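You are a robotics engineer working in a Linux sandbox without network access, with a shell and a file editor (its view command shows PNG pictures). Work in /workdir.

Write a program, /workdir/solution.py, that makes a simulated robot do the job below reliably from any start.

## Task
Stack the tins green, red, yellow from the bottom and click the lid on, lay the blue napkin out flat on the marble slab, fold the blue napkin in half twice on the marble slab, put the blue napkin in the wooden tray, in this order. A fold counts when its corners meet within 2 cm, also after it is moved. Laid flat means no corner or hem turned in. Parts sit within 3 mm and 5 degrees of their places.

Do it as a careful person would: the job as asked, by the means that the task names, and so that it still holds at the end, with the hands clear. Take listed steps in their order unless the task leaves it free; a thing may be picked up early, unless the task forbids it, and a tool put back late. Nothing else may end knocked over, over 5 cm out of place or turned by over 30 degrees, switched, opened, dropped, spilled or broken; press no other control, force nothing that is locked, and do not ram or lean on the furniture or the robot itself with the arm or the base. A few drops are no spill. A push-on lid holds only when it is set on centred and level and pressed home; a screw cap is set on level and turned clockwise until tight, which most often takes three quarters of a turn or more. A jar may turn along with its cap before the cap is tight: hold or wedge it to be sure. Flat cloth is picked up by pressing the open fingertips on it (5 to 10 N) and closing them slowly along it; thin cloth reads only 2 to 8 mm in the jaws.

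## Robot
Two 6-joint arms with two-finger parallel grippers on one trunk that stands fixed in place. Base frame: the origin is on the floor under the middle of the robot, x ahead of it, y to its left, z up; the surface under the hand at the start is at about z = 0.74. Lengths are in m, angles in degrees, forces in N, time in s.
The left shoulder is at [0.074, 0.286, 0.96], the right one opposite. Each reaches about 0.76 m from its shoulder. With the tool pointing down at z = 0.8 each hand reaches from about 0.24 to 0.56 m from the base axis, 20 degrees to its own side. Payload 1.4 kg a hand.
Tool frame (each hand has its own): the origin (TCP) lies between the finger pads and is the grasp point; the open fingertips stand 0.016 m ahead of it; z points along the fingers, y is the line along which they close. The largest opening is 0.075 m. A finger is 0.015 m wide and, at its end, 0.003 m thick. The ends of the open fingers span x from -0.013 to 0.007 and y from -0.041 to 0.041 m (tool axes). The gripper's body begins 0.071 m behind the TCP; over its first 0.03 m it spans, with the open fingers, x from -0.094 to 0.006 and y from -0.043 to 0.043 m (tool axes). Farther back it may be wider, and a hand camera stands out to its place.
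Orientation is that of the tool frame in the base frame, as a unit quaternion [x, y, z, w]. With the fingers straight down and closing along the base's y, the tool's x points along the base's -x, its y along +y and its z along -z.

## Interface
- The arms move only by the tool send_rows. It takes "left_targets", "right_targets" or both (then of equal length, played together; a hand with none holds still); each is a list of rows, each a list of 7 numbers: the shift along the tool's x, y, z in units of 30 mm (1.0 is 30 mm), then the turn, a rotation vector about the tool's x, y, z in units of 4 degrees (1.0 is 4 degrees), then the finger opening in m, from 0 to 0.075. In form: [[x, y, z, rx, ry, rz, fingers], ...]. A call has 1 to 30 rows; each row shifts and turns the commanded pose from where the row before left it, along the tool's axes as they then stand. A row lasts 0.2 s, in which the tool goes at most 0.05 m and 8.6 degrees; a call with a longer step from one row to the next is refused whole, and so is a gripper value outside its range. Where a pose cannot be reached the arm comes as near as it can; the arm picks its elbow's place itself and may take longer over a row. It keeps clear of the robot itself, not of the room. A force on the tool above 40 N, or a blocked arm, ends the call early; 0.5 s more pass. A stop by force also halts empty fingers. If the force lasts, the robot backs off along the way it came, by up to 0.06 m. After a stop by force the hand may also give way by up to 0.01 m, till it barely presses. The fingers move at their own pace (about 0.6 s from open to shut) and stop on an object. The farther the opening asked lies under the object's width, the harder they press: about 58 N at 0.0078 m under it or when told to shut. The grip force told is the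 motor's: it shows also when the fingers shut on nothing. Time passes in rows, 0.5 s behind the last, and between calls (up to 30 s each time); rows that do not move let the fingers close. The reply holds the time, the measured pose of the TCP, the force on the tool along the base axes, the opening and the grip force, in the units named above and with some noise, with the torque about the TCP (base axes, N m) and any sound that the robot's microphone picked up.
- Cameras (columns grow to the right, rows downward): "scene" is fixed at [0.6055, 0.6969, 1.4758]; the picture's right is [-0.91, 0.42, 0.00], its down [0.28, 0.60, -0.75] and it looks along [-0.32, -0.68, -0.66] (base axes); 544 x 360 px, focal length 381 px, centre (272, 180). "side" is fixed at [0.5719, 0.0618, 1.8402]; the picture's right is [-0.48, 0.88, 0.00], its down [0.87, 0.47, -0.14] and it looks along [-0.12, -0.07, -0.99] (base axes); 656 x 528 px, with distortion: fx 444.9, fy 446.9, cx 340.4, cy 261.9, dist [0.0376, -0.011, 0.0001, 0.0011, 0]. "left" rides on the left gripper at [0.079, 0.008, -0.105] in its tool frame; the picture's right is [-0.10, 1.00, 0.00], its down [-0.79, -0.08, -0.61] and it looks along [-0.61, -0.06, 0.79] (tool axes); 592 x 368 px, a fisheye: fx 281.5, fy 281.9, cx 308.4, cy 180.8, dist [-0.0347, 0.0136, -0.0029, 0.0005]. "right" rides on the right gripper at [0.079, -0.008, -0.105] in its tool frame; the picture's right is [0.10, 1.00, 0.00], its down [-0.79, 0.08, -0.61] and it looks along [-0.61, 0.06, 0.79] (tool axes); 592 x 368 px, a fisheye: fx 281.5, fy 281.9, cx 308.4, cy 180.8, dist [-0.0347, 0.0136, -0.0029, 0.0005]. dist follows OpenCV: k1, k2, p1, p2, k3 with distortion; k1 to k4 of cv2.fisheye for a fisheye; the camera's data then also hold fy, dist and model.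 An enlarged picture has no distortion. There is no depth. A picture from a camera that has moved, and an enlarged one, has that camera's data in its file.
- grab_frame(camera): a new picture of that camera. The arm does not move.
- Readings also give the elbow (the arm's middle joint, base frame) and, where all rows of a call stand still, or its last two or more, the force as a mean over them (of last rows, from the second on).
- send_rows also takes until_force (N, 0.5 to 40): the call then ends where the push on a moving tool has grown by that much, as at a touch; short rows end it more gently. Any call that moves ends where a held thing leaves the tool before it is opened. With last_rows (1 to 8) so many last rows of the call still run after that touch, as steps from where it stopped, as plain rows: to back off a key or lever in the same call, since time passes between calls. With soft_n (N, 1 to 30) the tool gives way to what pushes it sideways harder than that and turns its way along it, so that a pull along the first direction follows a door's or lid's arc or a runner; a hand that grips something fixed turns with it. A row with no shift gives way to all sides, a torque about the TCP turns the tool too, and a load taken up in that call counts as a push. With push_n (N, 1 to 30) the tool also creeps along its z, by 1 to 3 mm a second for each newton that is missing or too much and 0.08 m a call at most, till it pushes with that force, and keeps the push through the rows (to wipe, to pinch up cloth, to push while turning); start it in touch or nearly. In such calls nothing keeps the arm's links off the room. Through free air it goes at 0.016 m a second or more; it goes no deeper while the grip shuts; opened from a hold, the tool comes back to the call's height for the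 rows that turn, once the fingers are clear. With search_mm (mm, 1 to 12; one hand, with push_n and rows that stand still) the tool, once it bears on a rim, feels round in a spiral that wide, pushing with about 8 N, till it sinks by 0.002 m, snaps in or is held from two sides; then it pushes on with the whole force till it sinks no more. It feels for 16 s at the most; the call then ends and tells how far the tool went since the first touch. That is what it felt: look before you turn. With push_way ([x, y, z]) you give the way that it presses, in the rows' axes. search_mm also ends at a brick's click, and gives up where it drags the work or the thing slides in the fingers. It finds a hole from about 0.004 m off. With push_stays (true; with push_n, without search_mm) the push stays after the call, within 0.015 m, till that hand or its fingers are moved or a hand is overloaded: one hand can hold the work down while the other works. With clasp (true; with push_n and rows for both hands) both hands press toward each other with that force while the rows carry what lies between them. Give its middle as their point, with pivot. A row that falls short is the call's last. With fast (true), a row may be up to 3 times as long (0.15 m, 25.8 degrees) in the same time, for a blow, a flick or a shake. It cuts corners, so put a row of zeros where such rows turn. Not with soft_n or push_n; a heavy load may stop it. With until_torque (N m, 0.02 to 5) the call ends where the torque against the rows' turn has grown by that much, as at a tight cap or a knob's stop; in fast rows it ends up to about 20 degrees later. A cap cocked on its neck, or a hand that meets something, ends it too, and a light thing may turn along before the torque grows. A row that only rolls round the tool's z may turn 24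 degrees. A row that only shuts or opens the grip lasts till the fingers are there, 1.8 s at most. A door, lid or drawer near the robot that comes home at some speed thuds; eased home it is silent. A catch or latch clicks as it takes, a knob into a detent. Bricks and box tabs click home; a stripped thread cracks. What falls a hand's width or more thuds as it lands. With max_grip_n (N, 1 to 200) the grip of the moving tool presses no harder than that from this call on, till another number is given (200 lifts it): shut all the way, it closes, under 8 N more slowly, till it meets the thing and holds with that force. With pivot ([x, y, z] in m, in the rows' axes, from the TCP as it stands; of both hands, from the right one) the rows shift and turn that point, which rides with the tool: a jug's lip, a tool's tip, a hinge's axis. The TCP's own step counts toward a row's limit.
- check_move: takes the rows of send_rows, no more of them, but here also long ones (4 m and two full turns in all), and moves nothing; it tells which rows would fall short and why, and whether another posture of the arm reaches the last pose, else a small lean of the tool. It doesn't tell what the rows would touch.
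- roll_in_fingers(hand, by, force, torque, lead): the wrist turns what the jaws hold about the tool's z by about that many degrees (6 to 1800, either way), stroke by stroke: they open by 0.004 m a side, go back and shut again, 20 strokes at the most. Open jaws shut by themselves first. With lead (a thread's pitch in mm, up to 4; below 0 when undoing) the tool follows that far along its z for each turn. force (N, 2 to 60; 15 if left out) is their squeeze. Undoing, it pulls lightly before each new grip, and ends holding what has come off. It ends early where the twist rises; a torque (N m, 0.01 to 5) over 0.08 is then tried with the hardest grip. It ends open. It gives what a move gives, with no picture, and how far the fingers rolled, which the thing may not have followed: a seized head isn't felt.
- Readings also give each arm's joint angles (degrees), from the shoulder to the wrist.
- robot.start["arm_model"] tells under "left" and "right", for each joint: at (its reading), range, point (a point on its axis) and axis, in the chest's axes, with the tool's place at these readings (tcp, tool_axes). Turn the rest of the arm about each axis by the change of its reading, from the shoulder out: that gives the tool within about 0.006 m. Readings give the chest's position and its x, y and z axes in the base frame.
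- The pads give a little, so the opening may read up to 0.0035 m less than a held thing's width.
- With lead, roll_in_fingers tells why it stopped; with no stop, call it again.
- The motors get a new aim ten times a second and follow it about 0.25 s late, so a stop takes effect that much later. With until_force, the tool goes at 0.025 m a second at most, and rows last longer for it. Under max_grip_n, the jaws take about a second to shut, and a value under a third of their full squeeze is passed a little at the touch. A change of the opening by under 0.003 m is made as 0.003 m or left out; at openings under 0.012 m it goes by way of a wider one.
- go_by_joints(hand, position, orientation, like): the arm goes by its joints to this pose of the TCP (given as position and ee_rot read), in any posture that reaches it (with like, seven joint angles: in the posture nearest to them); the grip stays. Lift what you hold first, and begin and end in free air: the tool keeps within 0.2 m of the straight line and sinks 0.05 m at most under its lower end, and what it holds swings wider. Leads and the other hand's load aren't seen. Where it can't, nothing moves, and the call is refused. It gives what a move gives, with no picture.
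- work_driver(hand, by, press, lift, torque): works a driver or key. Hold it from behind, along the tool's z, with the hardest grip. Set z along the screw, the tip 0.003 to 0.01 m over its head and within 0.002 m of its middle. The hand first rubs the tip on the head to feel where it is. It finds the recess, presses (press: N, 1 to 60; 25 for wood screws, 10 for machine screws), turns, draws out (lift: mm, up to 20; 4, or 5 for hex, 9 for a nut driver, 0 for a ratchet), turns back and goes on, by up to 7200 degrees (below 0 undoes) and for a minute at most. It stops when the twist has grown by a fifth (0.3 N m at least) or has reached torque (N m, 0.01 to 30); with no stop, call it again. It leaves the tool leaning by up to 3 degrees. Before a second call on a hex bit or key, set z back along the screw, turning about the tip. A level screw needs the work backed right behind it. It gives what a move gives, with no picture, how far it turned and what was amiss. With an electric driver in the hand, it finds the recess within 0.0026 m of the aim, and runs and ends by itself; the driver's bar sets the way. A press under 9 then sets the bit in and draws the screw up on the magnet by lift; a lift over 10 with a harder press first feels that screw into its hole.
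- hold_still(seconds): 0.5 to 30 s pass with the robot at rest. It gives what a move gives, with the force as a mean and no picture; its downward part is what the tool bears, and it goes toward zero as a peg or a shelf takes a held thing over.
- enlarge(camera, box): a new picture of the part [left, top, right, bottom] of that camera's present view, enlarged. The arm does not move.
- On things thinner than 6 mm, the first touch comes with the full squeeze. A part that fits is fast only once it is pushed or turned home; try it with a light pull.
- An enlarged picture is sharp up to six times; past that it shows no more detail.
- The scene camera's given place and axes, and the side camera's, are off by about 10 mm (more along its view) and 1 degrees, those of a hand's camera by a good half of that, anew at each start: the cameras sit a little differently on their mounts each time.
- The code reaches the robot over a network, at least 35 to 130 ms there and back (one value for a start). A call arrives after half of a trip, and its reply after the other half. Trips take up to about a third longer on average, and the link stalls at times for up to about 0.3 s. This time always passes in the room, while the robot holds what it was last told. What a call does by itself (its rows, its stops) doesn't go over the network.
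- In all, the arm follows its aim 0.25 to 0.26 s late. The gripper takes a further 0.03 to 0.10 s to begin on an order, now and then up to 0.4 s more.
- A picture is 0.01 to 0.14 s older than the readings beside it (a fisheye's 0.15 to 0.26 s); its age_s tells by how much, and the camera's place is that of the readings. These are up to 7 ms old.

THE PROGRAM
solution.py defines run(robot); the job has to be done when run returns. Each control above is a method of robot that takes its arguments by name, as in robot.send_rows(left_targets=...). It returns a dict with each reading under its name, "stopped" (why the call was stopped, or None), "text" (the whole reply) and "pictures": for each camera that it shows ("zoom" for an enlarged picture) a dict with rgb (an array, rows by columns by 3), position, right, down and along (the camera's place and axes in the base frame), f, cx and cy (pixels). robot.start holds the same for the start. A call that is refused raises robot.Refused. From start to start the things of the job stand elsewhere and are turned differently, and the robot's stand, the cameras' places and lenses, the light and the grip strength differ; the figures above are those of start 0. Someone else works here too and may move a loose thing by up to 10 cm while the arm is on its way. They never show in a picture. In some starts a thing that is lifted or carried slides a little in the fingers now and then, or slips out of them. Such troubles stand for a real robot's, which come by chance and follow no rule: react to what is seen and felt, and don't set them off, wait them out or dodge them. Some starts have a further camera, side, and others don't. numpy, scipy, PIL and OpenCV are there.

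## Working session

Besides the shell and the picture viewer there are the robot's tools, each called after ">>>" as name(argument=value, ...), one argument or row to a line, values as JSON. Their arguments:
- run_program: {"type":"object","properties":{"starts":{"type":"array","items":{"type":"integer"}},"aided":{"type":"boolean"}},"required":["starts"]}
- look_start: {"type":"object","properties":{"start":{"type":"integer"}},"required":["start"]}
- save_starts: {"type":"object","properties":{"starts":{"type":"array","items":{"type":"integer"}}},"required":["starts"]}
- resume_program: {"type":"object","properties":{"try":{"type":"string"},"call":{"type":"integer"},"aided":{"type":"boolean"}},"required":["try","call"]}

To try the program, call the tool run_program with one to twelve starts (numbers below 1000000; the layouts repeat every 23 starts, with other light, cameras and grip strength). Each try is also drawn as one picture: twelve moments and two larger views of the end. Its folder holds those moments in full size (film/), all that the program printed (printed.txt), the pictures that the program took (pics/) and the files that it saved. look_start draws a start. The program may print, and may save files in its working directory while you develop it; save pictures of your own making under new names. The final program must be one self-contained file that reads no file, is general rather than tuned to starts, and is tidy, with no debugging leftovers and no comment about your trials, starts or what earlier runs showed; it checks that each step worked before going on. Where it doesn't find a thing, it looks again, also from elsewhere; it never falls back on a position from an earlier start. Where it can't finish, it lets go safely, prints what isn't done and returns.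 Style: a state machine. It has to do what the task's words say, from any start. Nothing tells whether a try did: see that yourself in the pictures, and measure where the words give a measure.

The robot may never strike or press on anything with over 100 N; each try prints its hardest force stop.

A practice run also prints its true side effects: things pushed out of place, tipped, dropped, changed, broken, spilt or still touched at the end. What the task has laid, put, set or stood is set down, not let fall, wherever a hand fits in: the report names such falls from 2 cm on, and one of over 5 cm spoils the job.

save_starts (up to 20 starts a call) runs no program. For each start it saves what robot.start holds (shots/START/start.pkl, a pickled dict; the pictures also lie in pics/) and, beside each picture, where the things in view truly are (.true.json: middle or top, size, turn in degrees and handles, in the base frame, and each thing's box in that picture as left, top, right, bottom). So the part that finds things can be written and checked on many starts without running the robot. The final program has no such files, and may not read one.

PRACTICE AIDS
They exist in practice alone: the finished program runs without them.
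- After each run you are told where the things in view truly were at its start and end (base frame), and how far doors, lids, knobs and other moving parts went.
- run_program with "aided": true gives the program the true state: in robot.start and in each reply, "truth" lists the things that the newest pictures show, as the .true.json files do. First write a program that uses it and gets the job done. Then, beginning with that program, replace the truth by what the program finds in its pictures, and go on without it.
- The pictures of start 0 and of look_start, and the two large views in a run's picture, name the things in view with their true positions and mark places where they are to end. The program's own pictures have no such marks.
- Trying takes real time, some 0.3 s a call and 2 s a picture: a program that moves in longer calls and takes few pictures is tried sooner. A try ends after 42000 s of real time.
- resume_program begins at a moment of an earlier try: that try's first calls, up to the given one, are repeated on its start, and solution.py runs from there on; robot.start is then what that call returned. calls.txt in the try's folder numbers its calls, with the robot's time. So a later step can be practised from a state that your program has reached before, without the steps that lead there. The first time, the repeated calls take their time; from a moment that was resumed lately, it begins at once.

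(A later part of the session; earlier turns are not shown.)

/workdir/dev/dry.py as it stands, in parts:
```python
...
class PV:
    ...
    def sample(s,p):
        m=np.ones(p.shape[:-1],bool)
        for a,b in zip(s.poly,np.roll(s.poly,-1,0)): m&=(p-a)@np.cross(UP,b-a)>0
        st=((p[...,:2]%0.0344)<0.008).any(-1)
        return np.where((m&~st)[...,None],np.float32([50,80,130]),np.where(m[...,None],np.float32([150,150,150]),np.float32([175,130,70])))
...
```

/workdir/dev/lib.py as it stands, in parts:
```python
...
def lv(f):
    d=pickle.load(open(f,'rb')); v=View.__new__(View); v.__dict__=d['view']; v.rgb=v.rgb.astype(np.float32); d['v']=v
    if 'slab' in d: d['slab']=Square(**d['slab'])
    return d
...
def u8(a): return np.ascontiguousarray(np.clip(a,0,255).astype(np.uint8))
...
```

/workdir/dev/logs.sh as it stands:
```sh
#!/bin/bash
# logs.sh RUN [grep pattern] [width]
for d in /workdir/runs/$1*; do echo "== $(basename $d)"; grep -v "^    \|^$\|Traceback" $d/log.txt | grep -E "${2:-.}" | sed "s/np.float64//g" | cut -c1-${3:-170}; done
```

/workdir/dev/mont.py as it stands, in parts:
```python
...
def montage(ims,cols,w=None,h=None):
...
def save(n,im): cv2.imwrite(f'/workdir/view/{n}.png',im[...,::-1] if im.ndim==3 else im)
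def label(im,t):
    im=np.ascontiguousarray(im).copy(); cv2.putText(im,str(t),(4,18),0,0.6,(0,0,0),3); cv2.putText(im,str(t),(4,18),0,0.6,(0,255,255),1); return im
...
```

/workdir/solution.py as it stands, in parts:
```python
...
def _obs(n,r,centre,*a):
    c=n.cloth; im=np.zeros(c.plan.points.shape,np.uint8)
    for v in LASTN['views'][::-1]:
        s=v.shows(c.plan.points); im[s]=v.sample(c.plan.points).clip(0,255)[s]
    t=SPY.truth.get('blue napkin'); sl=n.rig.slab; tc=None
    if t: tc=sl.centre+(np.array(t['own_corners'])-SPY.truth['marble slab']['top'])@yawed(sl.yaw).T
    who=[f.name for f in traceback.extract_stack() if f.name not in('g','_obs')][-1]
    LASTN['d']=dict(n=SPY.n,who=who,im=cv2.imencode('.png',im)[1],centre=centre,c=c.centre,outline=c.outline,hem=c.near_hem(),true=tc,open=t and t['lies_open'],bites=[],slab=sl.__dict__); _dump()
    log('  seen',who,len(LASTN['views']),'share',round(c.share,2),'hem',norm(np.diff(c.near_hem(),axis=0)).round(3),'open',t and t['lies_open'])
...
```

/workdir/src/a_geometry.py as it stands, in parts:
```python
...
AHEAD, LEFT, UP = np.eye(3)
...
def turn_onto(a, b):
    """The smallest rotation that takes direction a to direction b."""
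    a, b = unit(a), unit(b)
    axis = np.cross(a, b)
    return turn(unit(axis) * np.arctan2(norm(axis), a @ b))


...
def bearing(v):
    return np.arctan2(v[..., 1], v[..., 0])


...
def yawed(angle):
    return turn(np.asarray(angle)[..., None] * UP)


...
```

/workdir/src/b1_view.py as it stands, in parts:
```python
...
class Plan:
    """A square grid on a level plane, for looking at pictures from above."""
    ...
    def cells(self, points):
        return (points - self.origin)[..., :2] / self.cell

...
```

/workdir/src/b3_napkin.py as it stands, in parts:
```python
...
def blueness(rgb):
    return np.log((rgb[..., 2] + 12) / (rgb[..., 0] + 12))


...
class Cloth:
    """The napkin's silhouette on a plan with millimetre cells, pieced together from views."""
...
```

>>> run_program(
  starts=[1,4,7,11,17,20],
  aided=true,
)

```text
start 1: the program ran to its end; ended at 1313 s after 711 calls; force stops 0; side effects: none; picture: runs/035_start1/film.png
truly, at the start (base frame, m): green tiffin tin middle [0.3, 0.24, 0.763], turned -172.0 degrees; red tiffin tin middle [0.258, -0.249, 0.763], turned -91.0 degrees; yellow tiffin tin middle [0.304, 0.374, 0.763], turned -49.0 degrees; tiffin lid middle [0.275, -0.375, 0.754], turned -51.0 degrees; blue napkin middle [0.548, -0.281, 0.763], its own corners [[0.548, -0.266, 0.741], [0.613, -0.341, 0.743], [0.574, -0.261, 0.79], [0.461, -0.209, 0.741]], 17% lying open; marble slab top [0.41, -0.01, 0.75], turned -90.0 degrees; lunch tray top [0.501, 0.319, 0.745], turned -91.0 degrees; wooden tray middle [0.501, 0.319, 0.751], turned -91.0 degrees
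truly, at the end (base frame, m): green tiffin tin middle [0.3, 0.24, 0.763], turned -172.0 degrees; red tiffin tin middle [0.3, 0.241, 0.803], turned -90.0 degrees; yellow tiffin tin middle [0.3, 0.242, 0.843], turned -50.0 degrees; tiffin lid middle [0.3, 0.242, 0.874], turned 77.0 degrees; blue napkin middle [0.393, -0.003, 0.764], its own corners [[0.354, 0.109, 0.771], [0.388, -0.055, 0.769], [0.334, 0.109, 0.767], [0.393, -0.17, 0.765]], 26% lying open; marble slab top [0.41, -0.01, 0.75], turned -90.0 degrees; lunch tray top [0.501, 0.319, 0.745], turned -91.0 degrees; wooden tray middle [0.501, 0.319, 0.751], turned -91.0 degrees

start 4: the program ran to its end; ended at 1190 s after 651 calls; force stops 0; side effects: none; picture: runs/035_start4/film.png
truly, at the start (base frame, m): green tiffin tin middle [0.297, 0.412, 0.763], turned 11.0 degrees; red tiffin tin middle [0.221, -0.09, 0.763], turned -88.0 degrees; yellow tiffin tin middle [0.266, 0.525, 0.763], turned 1.0 degrees; tiffin lid middle [0.248, -0.215, 0.754], turned 120.0 degrees; blue napkin middle [0.47, -0.148, 0.764], its own corners [[0.456, -0.116, 0.741], [0.556, -0.129, 0.741], [0.475, -0.092, 0.743], [0.381, -0.144, 0.748]], 15% lying open; marble slab top [0.36, 0.14, 0.75], turned -90.0 degrees; lunch tray top [0.509, 0.459, 0.745], turned -96.0 degrees; wooden tray middle [0.509, 0.459, 0.751], turned -96.0 degrees
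truly, at the end (base frame, m): green tiffin tin middle [0.297, 0.412, 0.763], turned 11.0 degrees; red tiffin tin middle [0.297, 0.412, 0.803], turned -17.0 degrees; yellow tiffin tin middle [0.297, 0.412, 0.843], turned 3.0 degrees; tiffin lid middle [0.297, 0.412, 0.874], turned 155.0 degrees; blue napkin middle [0.39, 0.013, 0.755], its own corners [[0.347, -0.023, 0.759], [0.418, -0.172, 0.746], [0.359, -0.114, 0.746], [0.386, 0.142, 0.812]], 44% lying open; marble slab top [0.36, 0.14, 0.75], turned -90.0 degrees; lunch tray top [0.509, 0.459, 0.745], turned -96.0 degrees; wooden tray middle [0.509, 0.459, 0.751], turned -96.0 degrees

start 7: the program ran to its end; ended at 1319 s after 710 calls; force stops 0; side effects: lunch napkin is still touched; picture: runs/035_start7/film.png
truly, at the start (base frame, m): green tiffin tin middle [0.336, 0.523, 0.763], turned 39.0 degrees; red tiffin tin middle [0.386, 0.044, 0.763], turned -122.0 degrees; yellow tiffin tin middle [0.346, 0.654, 0.763], turned -77.0 degrees; tiffin lid middle [0.442, -0.085, 0.754], turned 172.0 degrees; blue napkin middle [0.638, 0.003, 0.763], its own corners [[0.634, 0.024, 0.741], [0.712, -0.054, 0.741], [0.673, 0.046, 0.741], [0.528, 0.056, 0.742]], 17% lying open; marble slab top [0.46, 0.29, 0.75], turned -90.0 degrees; lunch tray top [0.53, 0.602, 0.745], turned -90.0 degrees; wooden tray middle [0.53, 0.602, 0.751], turned -90.0 degrees
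truly, at the end (base frame, m): green tiffin tin middle [0.336, 0.522, 0.763], turned 40.0 degrees; red tiffin tin middle [0.335, 0.523, 0.803], turned -49.0 degrees; yellow tiffin tin middle [0.335, 0.523, 0.843], turned -78.0 degrees; tiffin lid middle [0.335, 0.523, 0.874], turned -117.0 degrees; blue napkin middle [0.592, 0.029, 0.758], its own corners [[0.639, 0.235, 0.751], [0.464, 0.051, 0.741], [0.605, -0.143, 0.793], [0.529, -0.008, 0.748]], 38% lying open; marble slab top [0.46, 0.29, 0.75], turned -90.0 degrees; lunch tray top [0.53, 0.602, 0.745], turned -90.0 degrees

start 11: the program ran to its end; ended at 1289 s after 662 calls; force stops 0; side effects: none; picture: runs/035_start11/film.png
truly, at the start (base frame, m): green tiffin tin middle [0.204, 0.473, 0.763], turned -143.0 degrees; red tiffin tin middle [0.229, 0.002, 0.763], turned -90.0 degrees; yellow tiffin tin middle [0.226, 0.633, 0.763], turned -52.0 degrees; tiffin lid middle [0.257, -0.121, 0.754], turned 158.0 degrees; blue napkin middle [0.496, -0.026, 0.765], its own corners [[0.506, 0.001, 0.741], [0.571, -0.073, 0.741], [0.549, 0.01, 0.747], [0.41, -0.006, 0.741]], 17% lying open; marble slab top [0.36, 0.24, 0.75], turned -90.0 degrees; lunch tray top [0.44, 0.571, 0.745], turned -89.0 degrees; wooden tray middle [0.44, 0.571, 0.751], turned -89.0 degrees
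truly, at the end (base frame, m): green tiffin tin middle [0.204, 0.473, 0.763], turned -143.0 degrees; red tiffin tin middle [0.204, 0.474, 0.803], turned 33.0 degrees; yellow tiffin tin middle [0.204, 0.475, 0.843], turned -51.0 degrees; tiffin lid middle [0.204, 0.475, 0.874], turned -100.0 degrees; blue napkin middle [0.401, -0.009, 0.751], its own corners [[0.347, 0.175, 0.751], [0.377, 0.025, 0.741], [0.334, -0.182, 0.757], [0.347, -0.096, 0.75]], 39% lying open; marble slab top [0.36, 0.24, 0.75], turned -90.0 degrees; lunch tray top [0.44, 0.571, 0.745], turned -89.0 degrees; wooden tray middle [0.44, 0.571, 0.751], turned -89.0 degrees

start 17: the program ran to its end; ended at 712 s after 494 calls; force stops 0; side effects: none; picture: runs/035_start17/film.png
truly, at the start (base frame, m): green tiffin tin middle [0.399, 0.152, 0.763], turned -108.0 degrees; red tiffin tin middle [0.382, -0.341, 0.763], turned -87.0 degrees; yellow tiffin tin middle [0.355, 0.289, 0.763], turned -124.0 degrees; tiffin lid middle [0.452, -0.467, 0.754], turned 94.0 degrees; blue napkin middle [0.628, -0.393, 0.762], its own corners [[0.625, -0.359, 0.741], [0.715, -0.406, 0.741], [0.668, -0.347, 0.76], [0.572, -0.343, 0.741]], 15% lying open; marble slab top [0.51, -0.11, 0.75], turned -90.0 degrees; lunch tray top [0.606, 0.217, 0.745], turned -86.0 degrees; wooden tray middle [0.606, 0.217, 0.751], turned -86.0 degrees
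truly, at the end (base frame, m): green tiffin tin middle [0.398, 0.152, 0.763], turned -107.0 degrees; red tiffin tin middle [0.398, 0.153, 0.803], turned -33.0 degrees; yellow tiffin tin middle [0.399, 0.153, 0.843], turned -120.0 degrees; tiffin lid middle [0.399, 0.153, 0.874], turned 166.0 degrees; blue napkin middle [0.589, 0.205, 0.749], its own corners [[0.526, 0.114, 0.747], [0.519, 0.112, 0.747], [0.509, 0.159, 0.768], [0.519, 0.14, 0.763]], 28% lying open; marble slab top [0.51, -0.11, 0.75], turned -90.0 degrees; lunch tray top [0.606, 0.217, 0.745], turned -86.0 degrees; wooden tray middle [0.606, 0.217, 0.751], turned -86.0 degrees

start 20: the program ran to its end; ended at 1301 s after 780 calls; force stops 0; side effects: none; picture: runs/035_start20/film.png
truly, at the start (base frame, m): green tiffin tin middle [0.391, 0.264, 0.763], turned -160.0 degrees; red tiffin tin middle [0.431, -0.243, 0.763], turned 177.0 degrees; yellow tiffin tin middle [0.388, 0.417, 0.763], turned 16.0 degrees; tiffin lid middle [0.453, -0.358, 0.754], turned 98.0 degrees; blue napkin middle [0.627, -0.312, 0.761], its own corners [[0.616, -0.297, 0.741], [0.724, -0.296, 0.741], [0.639, -0.253, 0.741], [0.496, -0.283, 0.744]], 19% lying open; marble slab top [0.51, -0.01, 0.75], turned -90.0 degrees; lunch tray top [0.577, 0.303, 0.745], turned -88.0 degrees; wooden tray middle [0.577, 0.303, 0.751], turned -88.0 degrees
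truly, at the end (base frame, m): green tiffin tin middle [0.384, 0.294, 0.763], turned -158.0 degrees; red tiffin tin middle [0.384, 0.294, 0.803], turned -42.0 degrees; yellow tiffin tin middle [0.385, 0.294, 0.843], turned 15.0 degrees; tiffin lid middle [0.385, 0.294, 0.874], turned -118.0 degrees; blue napkin middle [0.633, -0.002, 0.752], its own corners [[0.701, 0.086, 0.748], [0.72, -0.16, 0.742], [0.46, -0.112, 0.751], [0.537, 0.134, 0.751]], 70% lying open; marble slab top [0.51, -0.01, 0.75], turned -90.0 degrees; lunch tray top [0.577, 0.303, 0.745], turned -88.0 degrees
```

```bash
cd /workdir; dev/logs.sh 035 "SETBACK|Error|END|SHAPE|drift" 150; dev/n.py 035 10 180
```

```text
== 035_start1
[260 292s 201r]   SHAPE find_napkin -> draw_out sides [110, 143, 149, 132] cg [16, 2, 23, 6] eg 16 true [99, 101, 134, 104] [56, 201] 0.17
[332 462s 507r]   SHAPE lay_flat -> turn_round sides [314, 311, 300, 301] cg [27, 3, 6, 4] eg 21 true [249, 295, 309, 303] [434, 380] 0.93
[378 574s 667r]   SHAPE lay_flat -> turn_round sides [319, 313, 296, 288] cg [6, 3, 1, 8] eg 17 true [309, 309, 237, 290] [427, 377] 0.89
[434 714s 889r]   SHAPE lay_flat -> turn_round sides [307, 303, 297, 276] cg [1, 3, 15, 20] eg 24 true [209, 313, 276, 265] [327, 415] 0.82
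[460 777s 1001r] SETBACK lay_flat Setback('the napkin cannot be pinched there') ['lay_flat', 'lay_flat', 'take_near_hem', '_pn', 'pinch']
[463 781s 1004r]   SHAPE find_napkin -> draw_out sides [270, 276, 283, 244] cg [5, 2, 44, 123] eg 110 true [286, 259, 99, 237] [305, 291] 0.48
[593 1055s 1751r] SETBACK stretch Setback('the cloth did not come up between the fingers') ['stretch', 'stretch', '_pn', 'pinch']
[602 1074s 1768r]   SHAPE find_napkin -> draw_out sides [134, 311, 136, 363] cg [38, 1, 15, 82] eg 74 true [190, 140, 86, 270] [328, 96] 0.34
TimeoutError: dev limit
[711 1313s 2409r] END
== 035_start11
[87 118s 72r] SETBACK move_part Setback('the red part is not where it was') ['move_part', 'move_next', 'pick_up', 'refind']
[227 276s 184r]   SHAPE find_napkin -> draw_out sides [234, 32, 267, 155] cg [23, 16, 2, 71] eg 56 true [98, 86, 140, 96] [44, 174] 0.17
[279 371s 458r] SETBACK stretch Setback('the cloth did not come up between the fingers') ['stretch', 'stretch', '_pn', 'pinch']
[285 383s 471r]   SHAPE find_napkin -> draw_out sides [143, 225, 116, 267] cg [10, 5, 6, 8] eg 10 true [122, 17, 252, 146] [109, 262] 0.32
[353 543s 776r]   SHAPE lay_flat -> fold_once sides [310, 310, 313, 311] cg [8, 6, 2, 10] eg 10 true [308, 308, 304, 288] [431, 424] 0.96
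[366 580s 833r] SETBACK fold_once Setback('the arm was stopped: stopped in row 20 (right hand): the held thing left the tool; the commanded pose is no
[374 597s 860r]   SHAPE find_napkin -> draw_out sides [149, 309, 167, 295] cg [67, 1, 3, 106] eg 96 true [82, 170, 291, 162] [191, 124] 0.32
[420 699s 1165r] SETBACK stretch Setback('the cloth did not come up between the fingers') ['stretch', 'stretch', '_pn', 'pinch']
[426 716s 1187r]   SHAPE find_napkin -> draw_out sides [113, 205, 118, 247] cg [34, 27, 5, 12] eg 24 true [90, 46, 57, 160] [126, 93] 0.23
[493 868s 1589r]   SHAPE lay_flat -> turn_round sides [319, 305, 288, 315] cg [11, 6, 8, 30] eg 17 true [248, 294, 304, 293] [426, 377] 0.9
[545 985s 1825r]   SHAPE lay_flat -> turn_round sides [300, 314, 326, 300] cg [14, 1, 6, 10] eg 9 true [307, 299, 302, 270] [430, 402] 0.92
[592 1107s 2056r]   SHAPE lay_flat -> fold_once sides [302, 312, 310, 311] cg [3, 4, 11, 6] eg 10 true [307, 299, 300, 288] [429, 415] 0.93
[607 1153s 2154r]   drift left [13.  0.  0.]
[609 1154s 2158r]   drift right [18.  0.  0.]
[620 1174s 2183r]   SHAPE fold_once -> lay_flat sides [172, 325, 163, 292] cg [33, 5, 6, 1] eg 21 true [13, 287, 30, 269] [294, 262] 0.49
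[644 1238s 2329r]   SHAPE lay_flat -> draw_out sides [322, 204, 304, 202] cg [20, 4, 1, 3] eg 10 true [295, 128, 258, 209] [350, 289] 0.6
TimeoutError: dev limit
[662 1289s 2469r] END
== 035_start17
[336 377s 263r]   SHAPE find_napkin -> draw_out sides [172, 101, 142, 118] cg [23, 32, 0, 1] eg 29 true [102, 78, 98, 55] [49, 156] 0.15
[415 556s 607r]   SHAPE lay_flat -> fold_once sides [309, 310, 311, 315] cg [6, 3, 1, 4] eg 12 true [307, 310, 312, 299] [435, 433] 0.96
[433 598s 685r]   drift left [-3.  0.  0.]
[435 599s 689r]   drift right [4. 0. 0.]
[451 622s 711r]   SHAPE fold_once -> fold_twice sides [162, 320, 160, 307] cg [2, 4, 1, 1] eg 3 true [8, 306, 15, 299] [304, 301] 0.49
[466 647s 757r]   drift right [-2. 14.  0.]
[473 658s 773r]   SHAPE fold_twice -> put_away sides [160, 162, 164, 171] cg [5, 1, 1, 4] eg 2 true [7, 45, 13, 31] [44, 33] 0.27
[494 712s 896r]   SHAPE put_away -> done sides [163, 169, 166, 173] cg [4, 1, 1, 11] eg 5 true [7, 52, 22, 31] [52, 32] 0.28
[494 712s 896r] END
== 035_start20
[138 164s 106r] SETBACK move_part Setback('the stack is not where it was') ['move_part', 'move_next', 'aim_at_stack']
[379 403s 289r]   SHAPE find_napkin -> draw_out sides [162, 98, 236, 129] cg [21, 2, 15, 4] eg 18 true [108, 95, 146, 121] [50, 228] 0.19
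[456 560s 617r]   SHAPE lay_flat -> turn_round sides [315, 313, 305, 308] cg [61, 2, 1, 3] eg 43 true [225, 290, 306, 286] [436, 336] 0.9
[504 668s 797r]   SHAPE lay_flat -> turn_round sides [319, 284, 299, 275] cg [2, 9, 0, 57] eg 35 true [283, 312, 218, 238] [409, 319] 0.8
[552 786s 1007r]   SHAPE lay_flat -> turn_round sides [320, 292, 287, 301] cg [5, 1, 2, 3] eg 8 true [298, 314, 284, 259] [408, 406] 0.86
[599 898s 1236r]   SHAPE lay_flat -> turn_round sides [317, 317, 305, 289] cg [1, 6, 6, 16] eg 13 true [313, 309, 281, 268] [431, 395] 0.9
[650 1010s 1438r]   SHAPE lay_flat -> fold_once sides [308, 311, 294, 312] cg [2, 3, 7, 1] eg 11 true [305, 313, 305, 276] [432, 414] 0.92
[667 1055s 1529r]   drift left [0. 0. 0.]
[669 1056s 1532r]   drift right [-10.   0.   0.]
[678 1070s 1553r]   SHAPE fold_once -> lay_flat sides [172, 291, 153, 295] cg [16, 1, 2, 25] eg 27 true [297, 22, 273, 90] [287, 277] 0.46
[704 1130s 1683r]   SHAPE lay_flat -> turn_round sides [309, 309, 310, 300] cg [3, 2, 1, 71] eg 51 true [309, 310, 246, 218] [431, 308] 0.86
[755 1249s 1909r]   SHAPE lay_flat -> turn_round sides [315, 323, 269, 276] cg [7, 9, 2, 2] eg 14 true [247, 294, 309, 259] [390, 391] 0.84
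[780 1301s 2008r] END
== 035_start4
[140 172s 112r] SETBACK move_part Setback('the yellow part does not sit in the hand') ['move_part', 'move_next', 'pick_up', 'check_grip']
[245 294s 198r]   SHAPE find_napkin -> draw_out sides [178, 83, 183, 116] cg [29, 31, 18, 13] eg 27 true [101, 89, 108, 80] [31, 176] 0.15
[424 700s 1215r] SETBACK change_grip Setback('the napkin cannot be pinched there') ['change_grip', 'change_grip', '_pn', 'pinch']
[430 711s 1232r]   SHAPE find_napkin -> draw_out sides [198, 273, 118, 399] cg [106, 4, 4, 25] eg 86 true [183, 123, 74, 234] [297, 88] 0.32
[503 881s 1604r]   SHAPE lay_flat -> fold_once sides [299, 311, 308, 301] cg [2, 3, 4, 1] eg 8 true [310, 303, 298, 308] [437, 425] 0.91
[518 917s 1698r]   drift left [43.  0.  0.]
[520 918s 1703r]   drift right [0. 0. 0.]
[532 934s 1729r]   SHAPE fold_once -> fold_twice sides [160, 291, 137, 320] cg [5, 1, 2, 1] eg 5 true [310, 13, 302, 41] [318, 293] 0.46
[546 960s 1810r]   drift left [-1. 14.  0.]
[553 970s 1830r]   SHAPE fold_twice -> draw_out sides [166, 150, 149, 182] cg [6, 0, 1, 2] eg 6 true [36, 18, 52, 12] [41, 45] 0.26
TimeoutError: dev limit
[651 1189s 2423r] END
== 035_start7
[259 295s 214r]   SHAPE find_napkin -> draw_out sides [92, 194, 124, 212] cg [5, 14, 44, 40] eg 34 true [110, 107, 145, 111] [45, 214] 0.17
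[326 463s 567r]   SHAPE lay_flat -> turn_round sides [310, 310, 302, 312] cg [2, 6, 37, 2] eg 16 true [309, 306, 252, 266] [438, 354] 0.93
[380 596s 771r]   SHAPE lay_flat -> draw_out sides [255, 269, 289, 255] cg [2, 1, 1, 40] eg 31 true [250, 266, 268, 219] [394, 309] 0.67
[564 1009s 1706r]   SHAPE lay_flat -> draw_out sides [276, 260, 198, 265] cg [10, 4, 4, 2] eg 15 true [222, 234, 278, 271] [385, 318] 0.61
[597 1082s 1899r] SETBACK stretch Setback('the arm was stopped: stopped in row 16 (left hand): the held thing left the tool; the commanded pose is now
[606 1099s 1928r]   SHAPE find_napkin -> draw_out sides [158, 207, 186, 249] cg [36, 16, 10, 63] eg 58 true [196, 165, 197, 150] [177, 81] 0.33
[658 1219s 2223r] SETBACK change_grip Setback('the napkin cannot be pinched there') ['change_grip', 'change_grip', '_pn', 'pinch']
[670 1236s 2242r]   SHAPE find_napkin -> draw_out sides [83, 265, 139, 273] cg [2, 12, 7, 10] eg 29 true [55, 276, 165, 149] [305, 112] 0.3
TimeoutError: dev limit
[710 1319s 2466r] END
133
```

View /workdir/view/v.png

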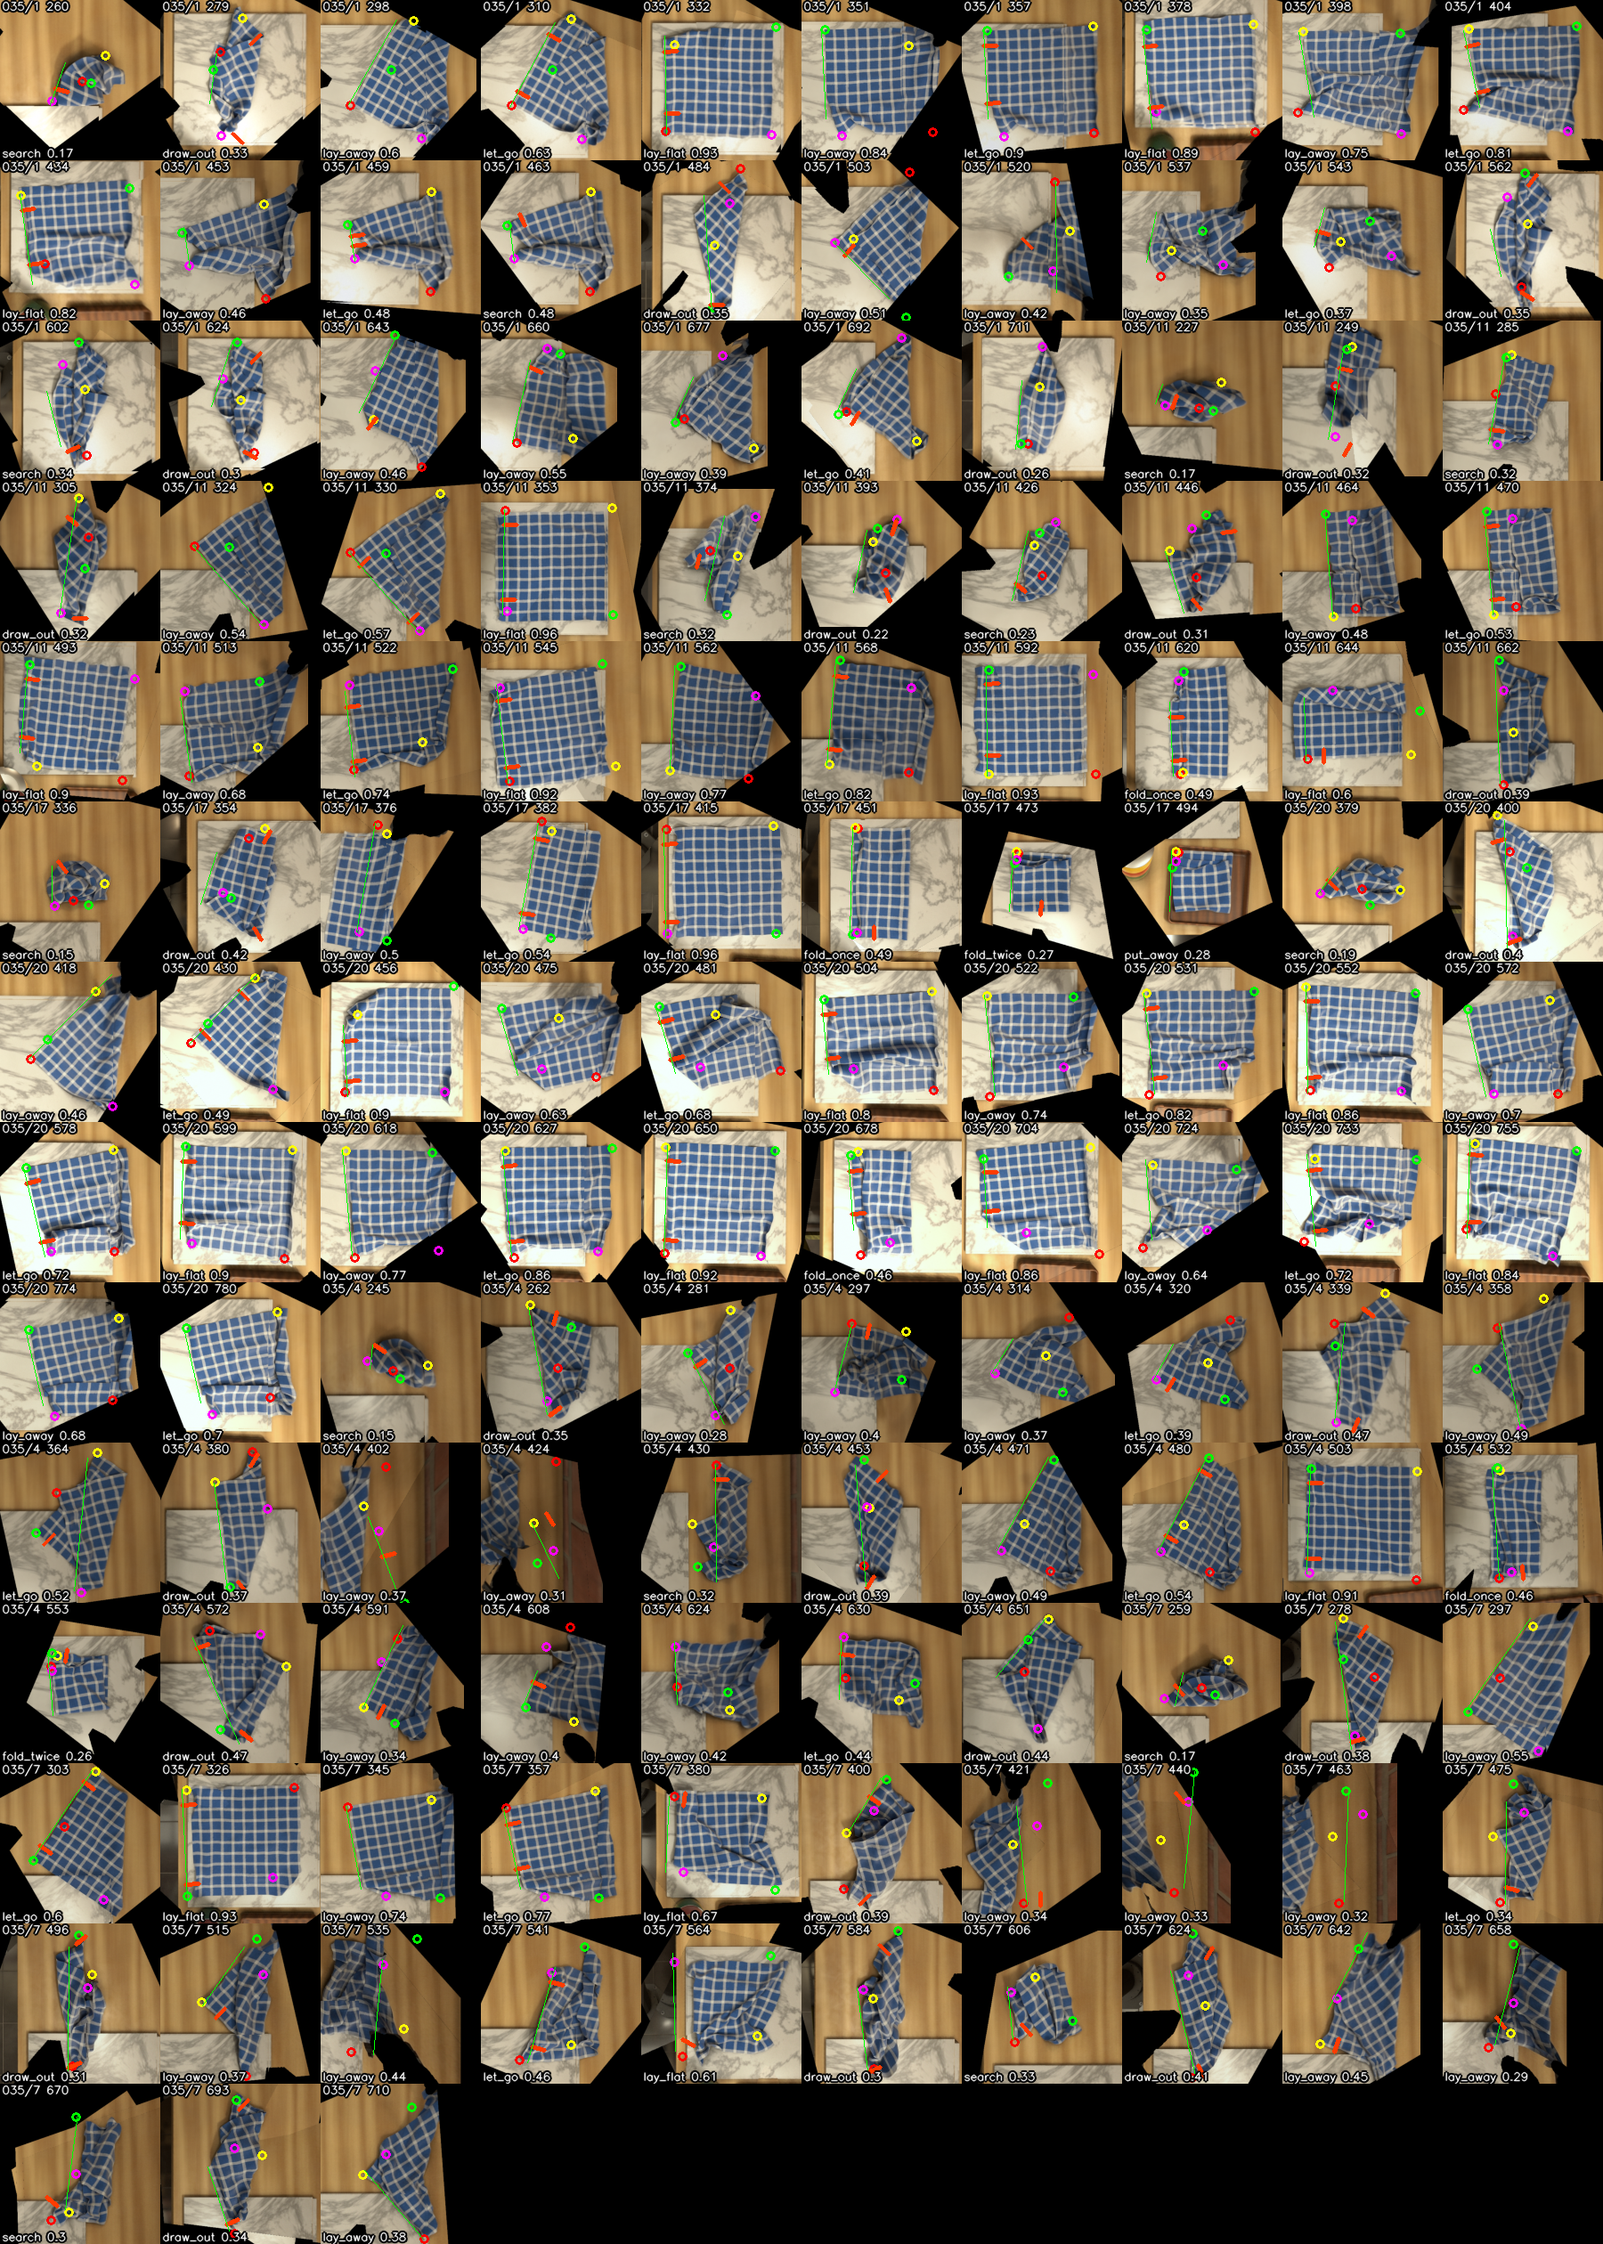

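```bash
cd /workdir && sed -i "s/centre=centre,c=c.centre/centre=c.plan.points.mean((0,1)),c=c.centre/" dev/clothhooks.py && python3 - <<'EOF'
import sys; sys.path.insert(0,'/workdir/dev')
from lib import *
ims=[]
for r,ns in (('17',(433,435,451,466,473,494)),('4',(518,520,532,546,553)),('11',(607,609,620)),('20',(667,))):
    for n in ns:
        d=lv(f'/workdir/runs/035_start{r}/v/{n:04d}.pkl'); ims.append(label(u8(d['v'].rgb),f'{r} {n}'))
save('v',montage(ims,5,340,340))
EOF
```

```text
(no output)
```

View /workdir/view/v.png

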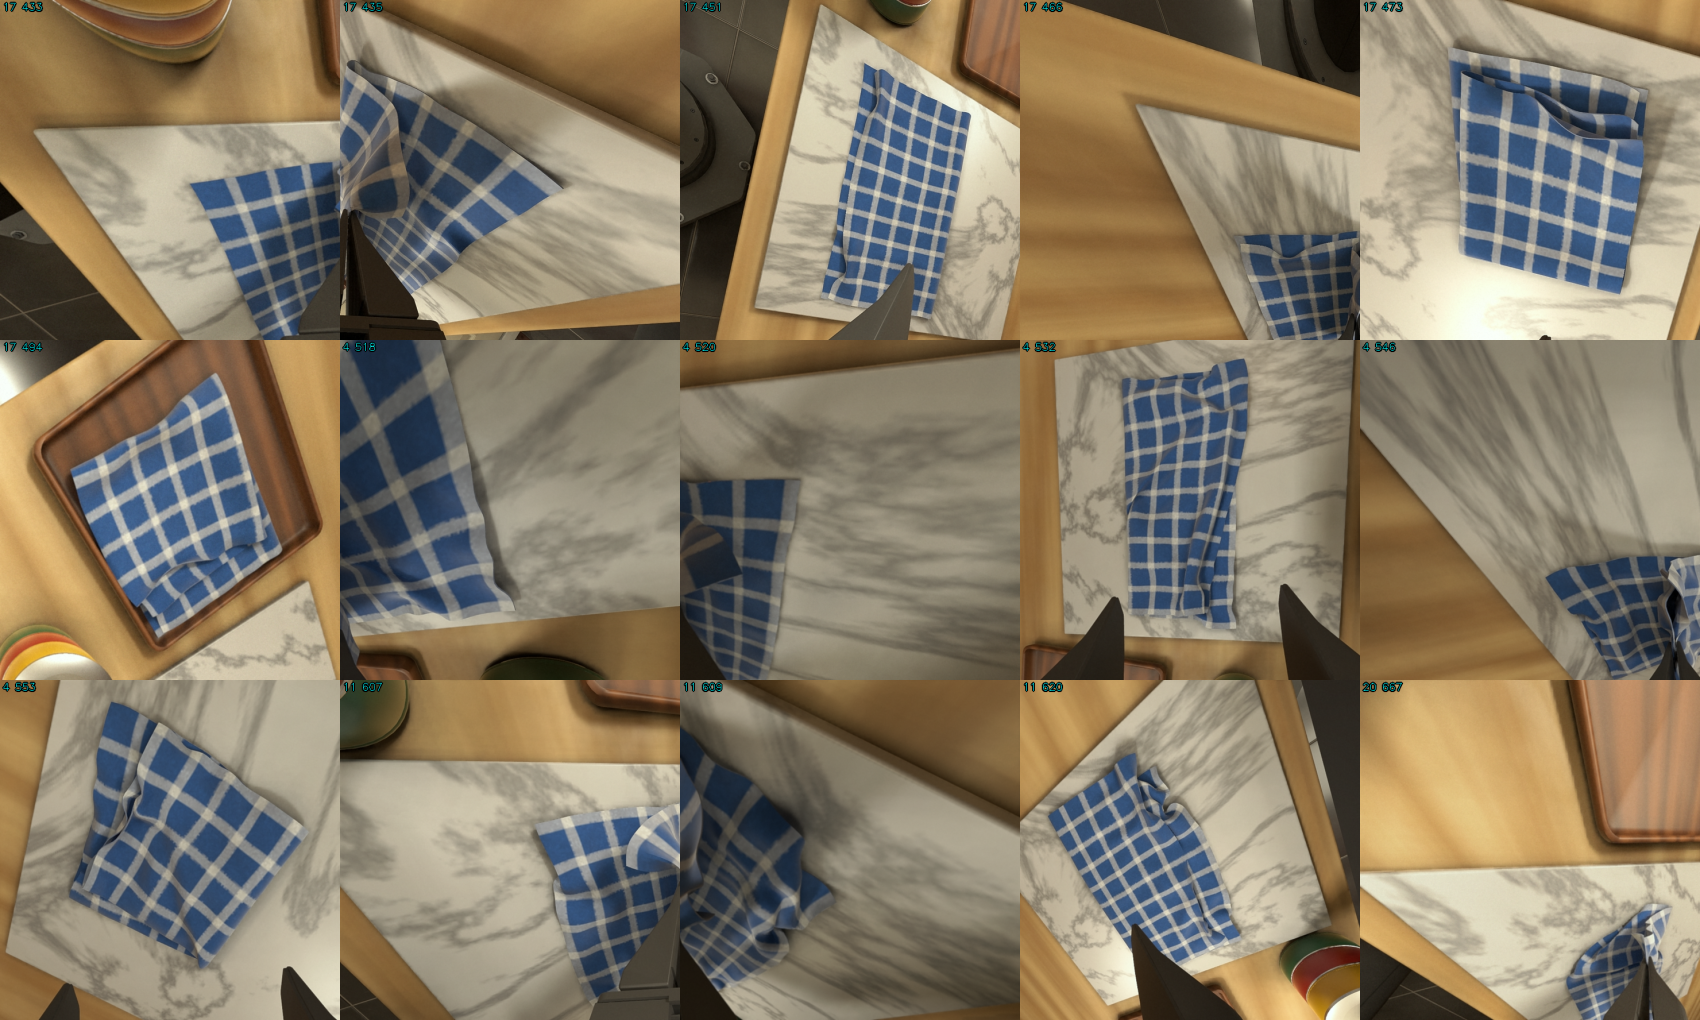

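```bash
cd /workdir && python3 - <<'EOF'
import sys; sys.path.insert(0,'/workdir/dev')
from lib import *
def desc(p): return f"yaw {np.degrees(bearing(-(turn_onto(p[:3, 2], -UP) @ p[:3, 0]))):.0f} z {p[:3,2].round(2)}"
for r,ns in (('17',(415,433,435,451,466,473,494)),('4',(503,518,520,532,546,553)),('11',(592,607,609,620))):
    for n in ns:
        d=lv(f'/workdir/runs/035_start{r}/v/{n:04d}.pkl'); sl=d['slab']
        tc=sl.centre+(np.array(d['truth']['blue napkin']['own_corners'])-d['truth']['marble slab']['top'])@yawed(sl.yaw).T
        print(r,n,(tc*1e3-[0,0,750]).round().astype(int).tolist(),*(((d['hand'][:3,3]*1e3-[0,0,750]).round(),desc(d['hand']),d['opening']) if d['opening']<0.02 else ()))
ims=[]
for r,n,c in (('4',518,[0.27,0.24]),('4',520,[0.27,0.03]),('11',607,[0.27,0.34]),('20',669,[0.39,-0.11])):
    d=lv(f'/workdir/runs/035_start{r}/v/{n:04d}.pkl'); pl=Plan([*c,0.75],0.15,0.001); C=Cloth(pl,[d['v']]); rgb=d['v'].sample(pl.points); im=u8(rgb)
    for p in pl.cells(C.outline).astype(int): im[p[1],p[0]]=255,0,0
    ims+=[im,u8(128+400*blueness(rgb))]
save('v',montage(ims,4))
EOF
grep drawn runs/035_start17/log.txt | tail -4
```

```text
17 415 [[335, -262, 1], [642, -272, 1], [651, 38, 1], [339, 37, 2]]
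17 433 [[446, -230, 54], [392, -268, 3], [385, 34, 1], [466, 22, 81]] [479.   0.  86.] yaw -83 z [ 0.52  0.11 -0.85] 0.0019
17 435 [[446, -230, 54], [392, -268, 3], [385, 34, 1], [466, 22, 81]] [ 473. -225.   79.] yaw 98 z [ 0.65  0.43 -0.62] 0.0017
17 451 [[401, -270, 2], [393, -272, 2], [385, 34, 1], [399, 29, 2]]
17 466 [[399, -265, 2], [393, -269, 2], [393, -146, 96], [400, -155, 101]] [ 445. -170.   81.] yaw -1 z [ 0.06  0.31 -0.95] 0.0029
17 473 [[399, -267, 2], [393, -270, 2], [387, -239, 34], [393, -248, 26]]
17 494 [[527, 111, -3], [520, 109, -3], [510, 156, 18], [520, 137, 13]]
4 503 [[524, 311, 0], [526, 1, 0], [223, -7, 0], [217, 291, 6]]
4 518 [[298, 306, 6], [313, -4, 1], [318, 15, 67], [358, 280, 96]] [361. 244.  83.] yaw 63 z [ 0.52  0.01 -0.85] 0.0018
4 520 [[298, 306, 6], [313, -4, 1], [318, 15, 67], [358, 280, 96]] [359.  33.  78.] yaw 78 z [ 0.56  0.11 -0.82] 0.0016
4 532 [[299, 306, 6], [303, -4, 0], [293, -12, 0], [335, 287, 8]]
4 546 [[296, 94, 98], [303, 6, 0], [293, -2, 0], [293, 96, 83]] [354.  95.  85.] yaw -2 z [ 0.02  0.31 -0.95] 0.0043
4 553 [[284, 35, 7], [302, 5, 0], [287, -5, 0], [287, 47, 6]]
11 592 [[543, 379, 8], [236, 379, 0], [235, 80, 0], [535, 91, 8]]
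11 607 [[289, 378, 0], [327, 349, 66], [338, 90, 73], [286, 110, 4]] [361. 329.  83.] yaw -85 z [ 0.52  0.21 -0.83] 0.0018
11 609 [[289, 378, 0], [327, 349, 66], [338, 90, 73], [286, 110, 4]] [359. 121.  79.] yaw 100 z [ 0.47  0.51 -0.72] 0.0018
11 620 [[289, 378, 0], [298, 371, 7], [299, 84, 13], [285, 109, 4]]
[403 527s 555r]   drawn 0.046 11 [('left', 0.0017, [1.0, 2.0, 8.0]), ('right', 0.008, [-5.0, 0.0, 2.0])]
[428 582s 639r]   drawn 0.038 9 [('left', 0.0019, [1.0, 0.0, 6.0]), ('right', 0.0017, [-5.0, -1.0, 1.0])]
[462 642s 742r]   drawn 0.042 9 [('right', 0.0029, [-1.0, -3.0, 6.0])]
[487 694s 852r]   drawn 0.044000000000000004 9 [('left', 0.0025, [0.0, -0.0, 6.0])]
```

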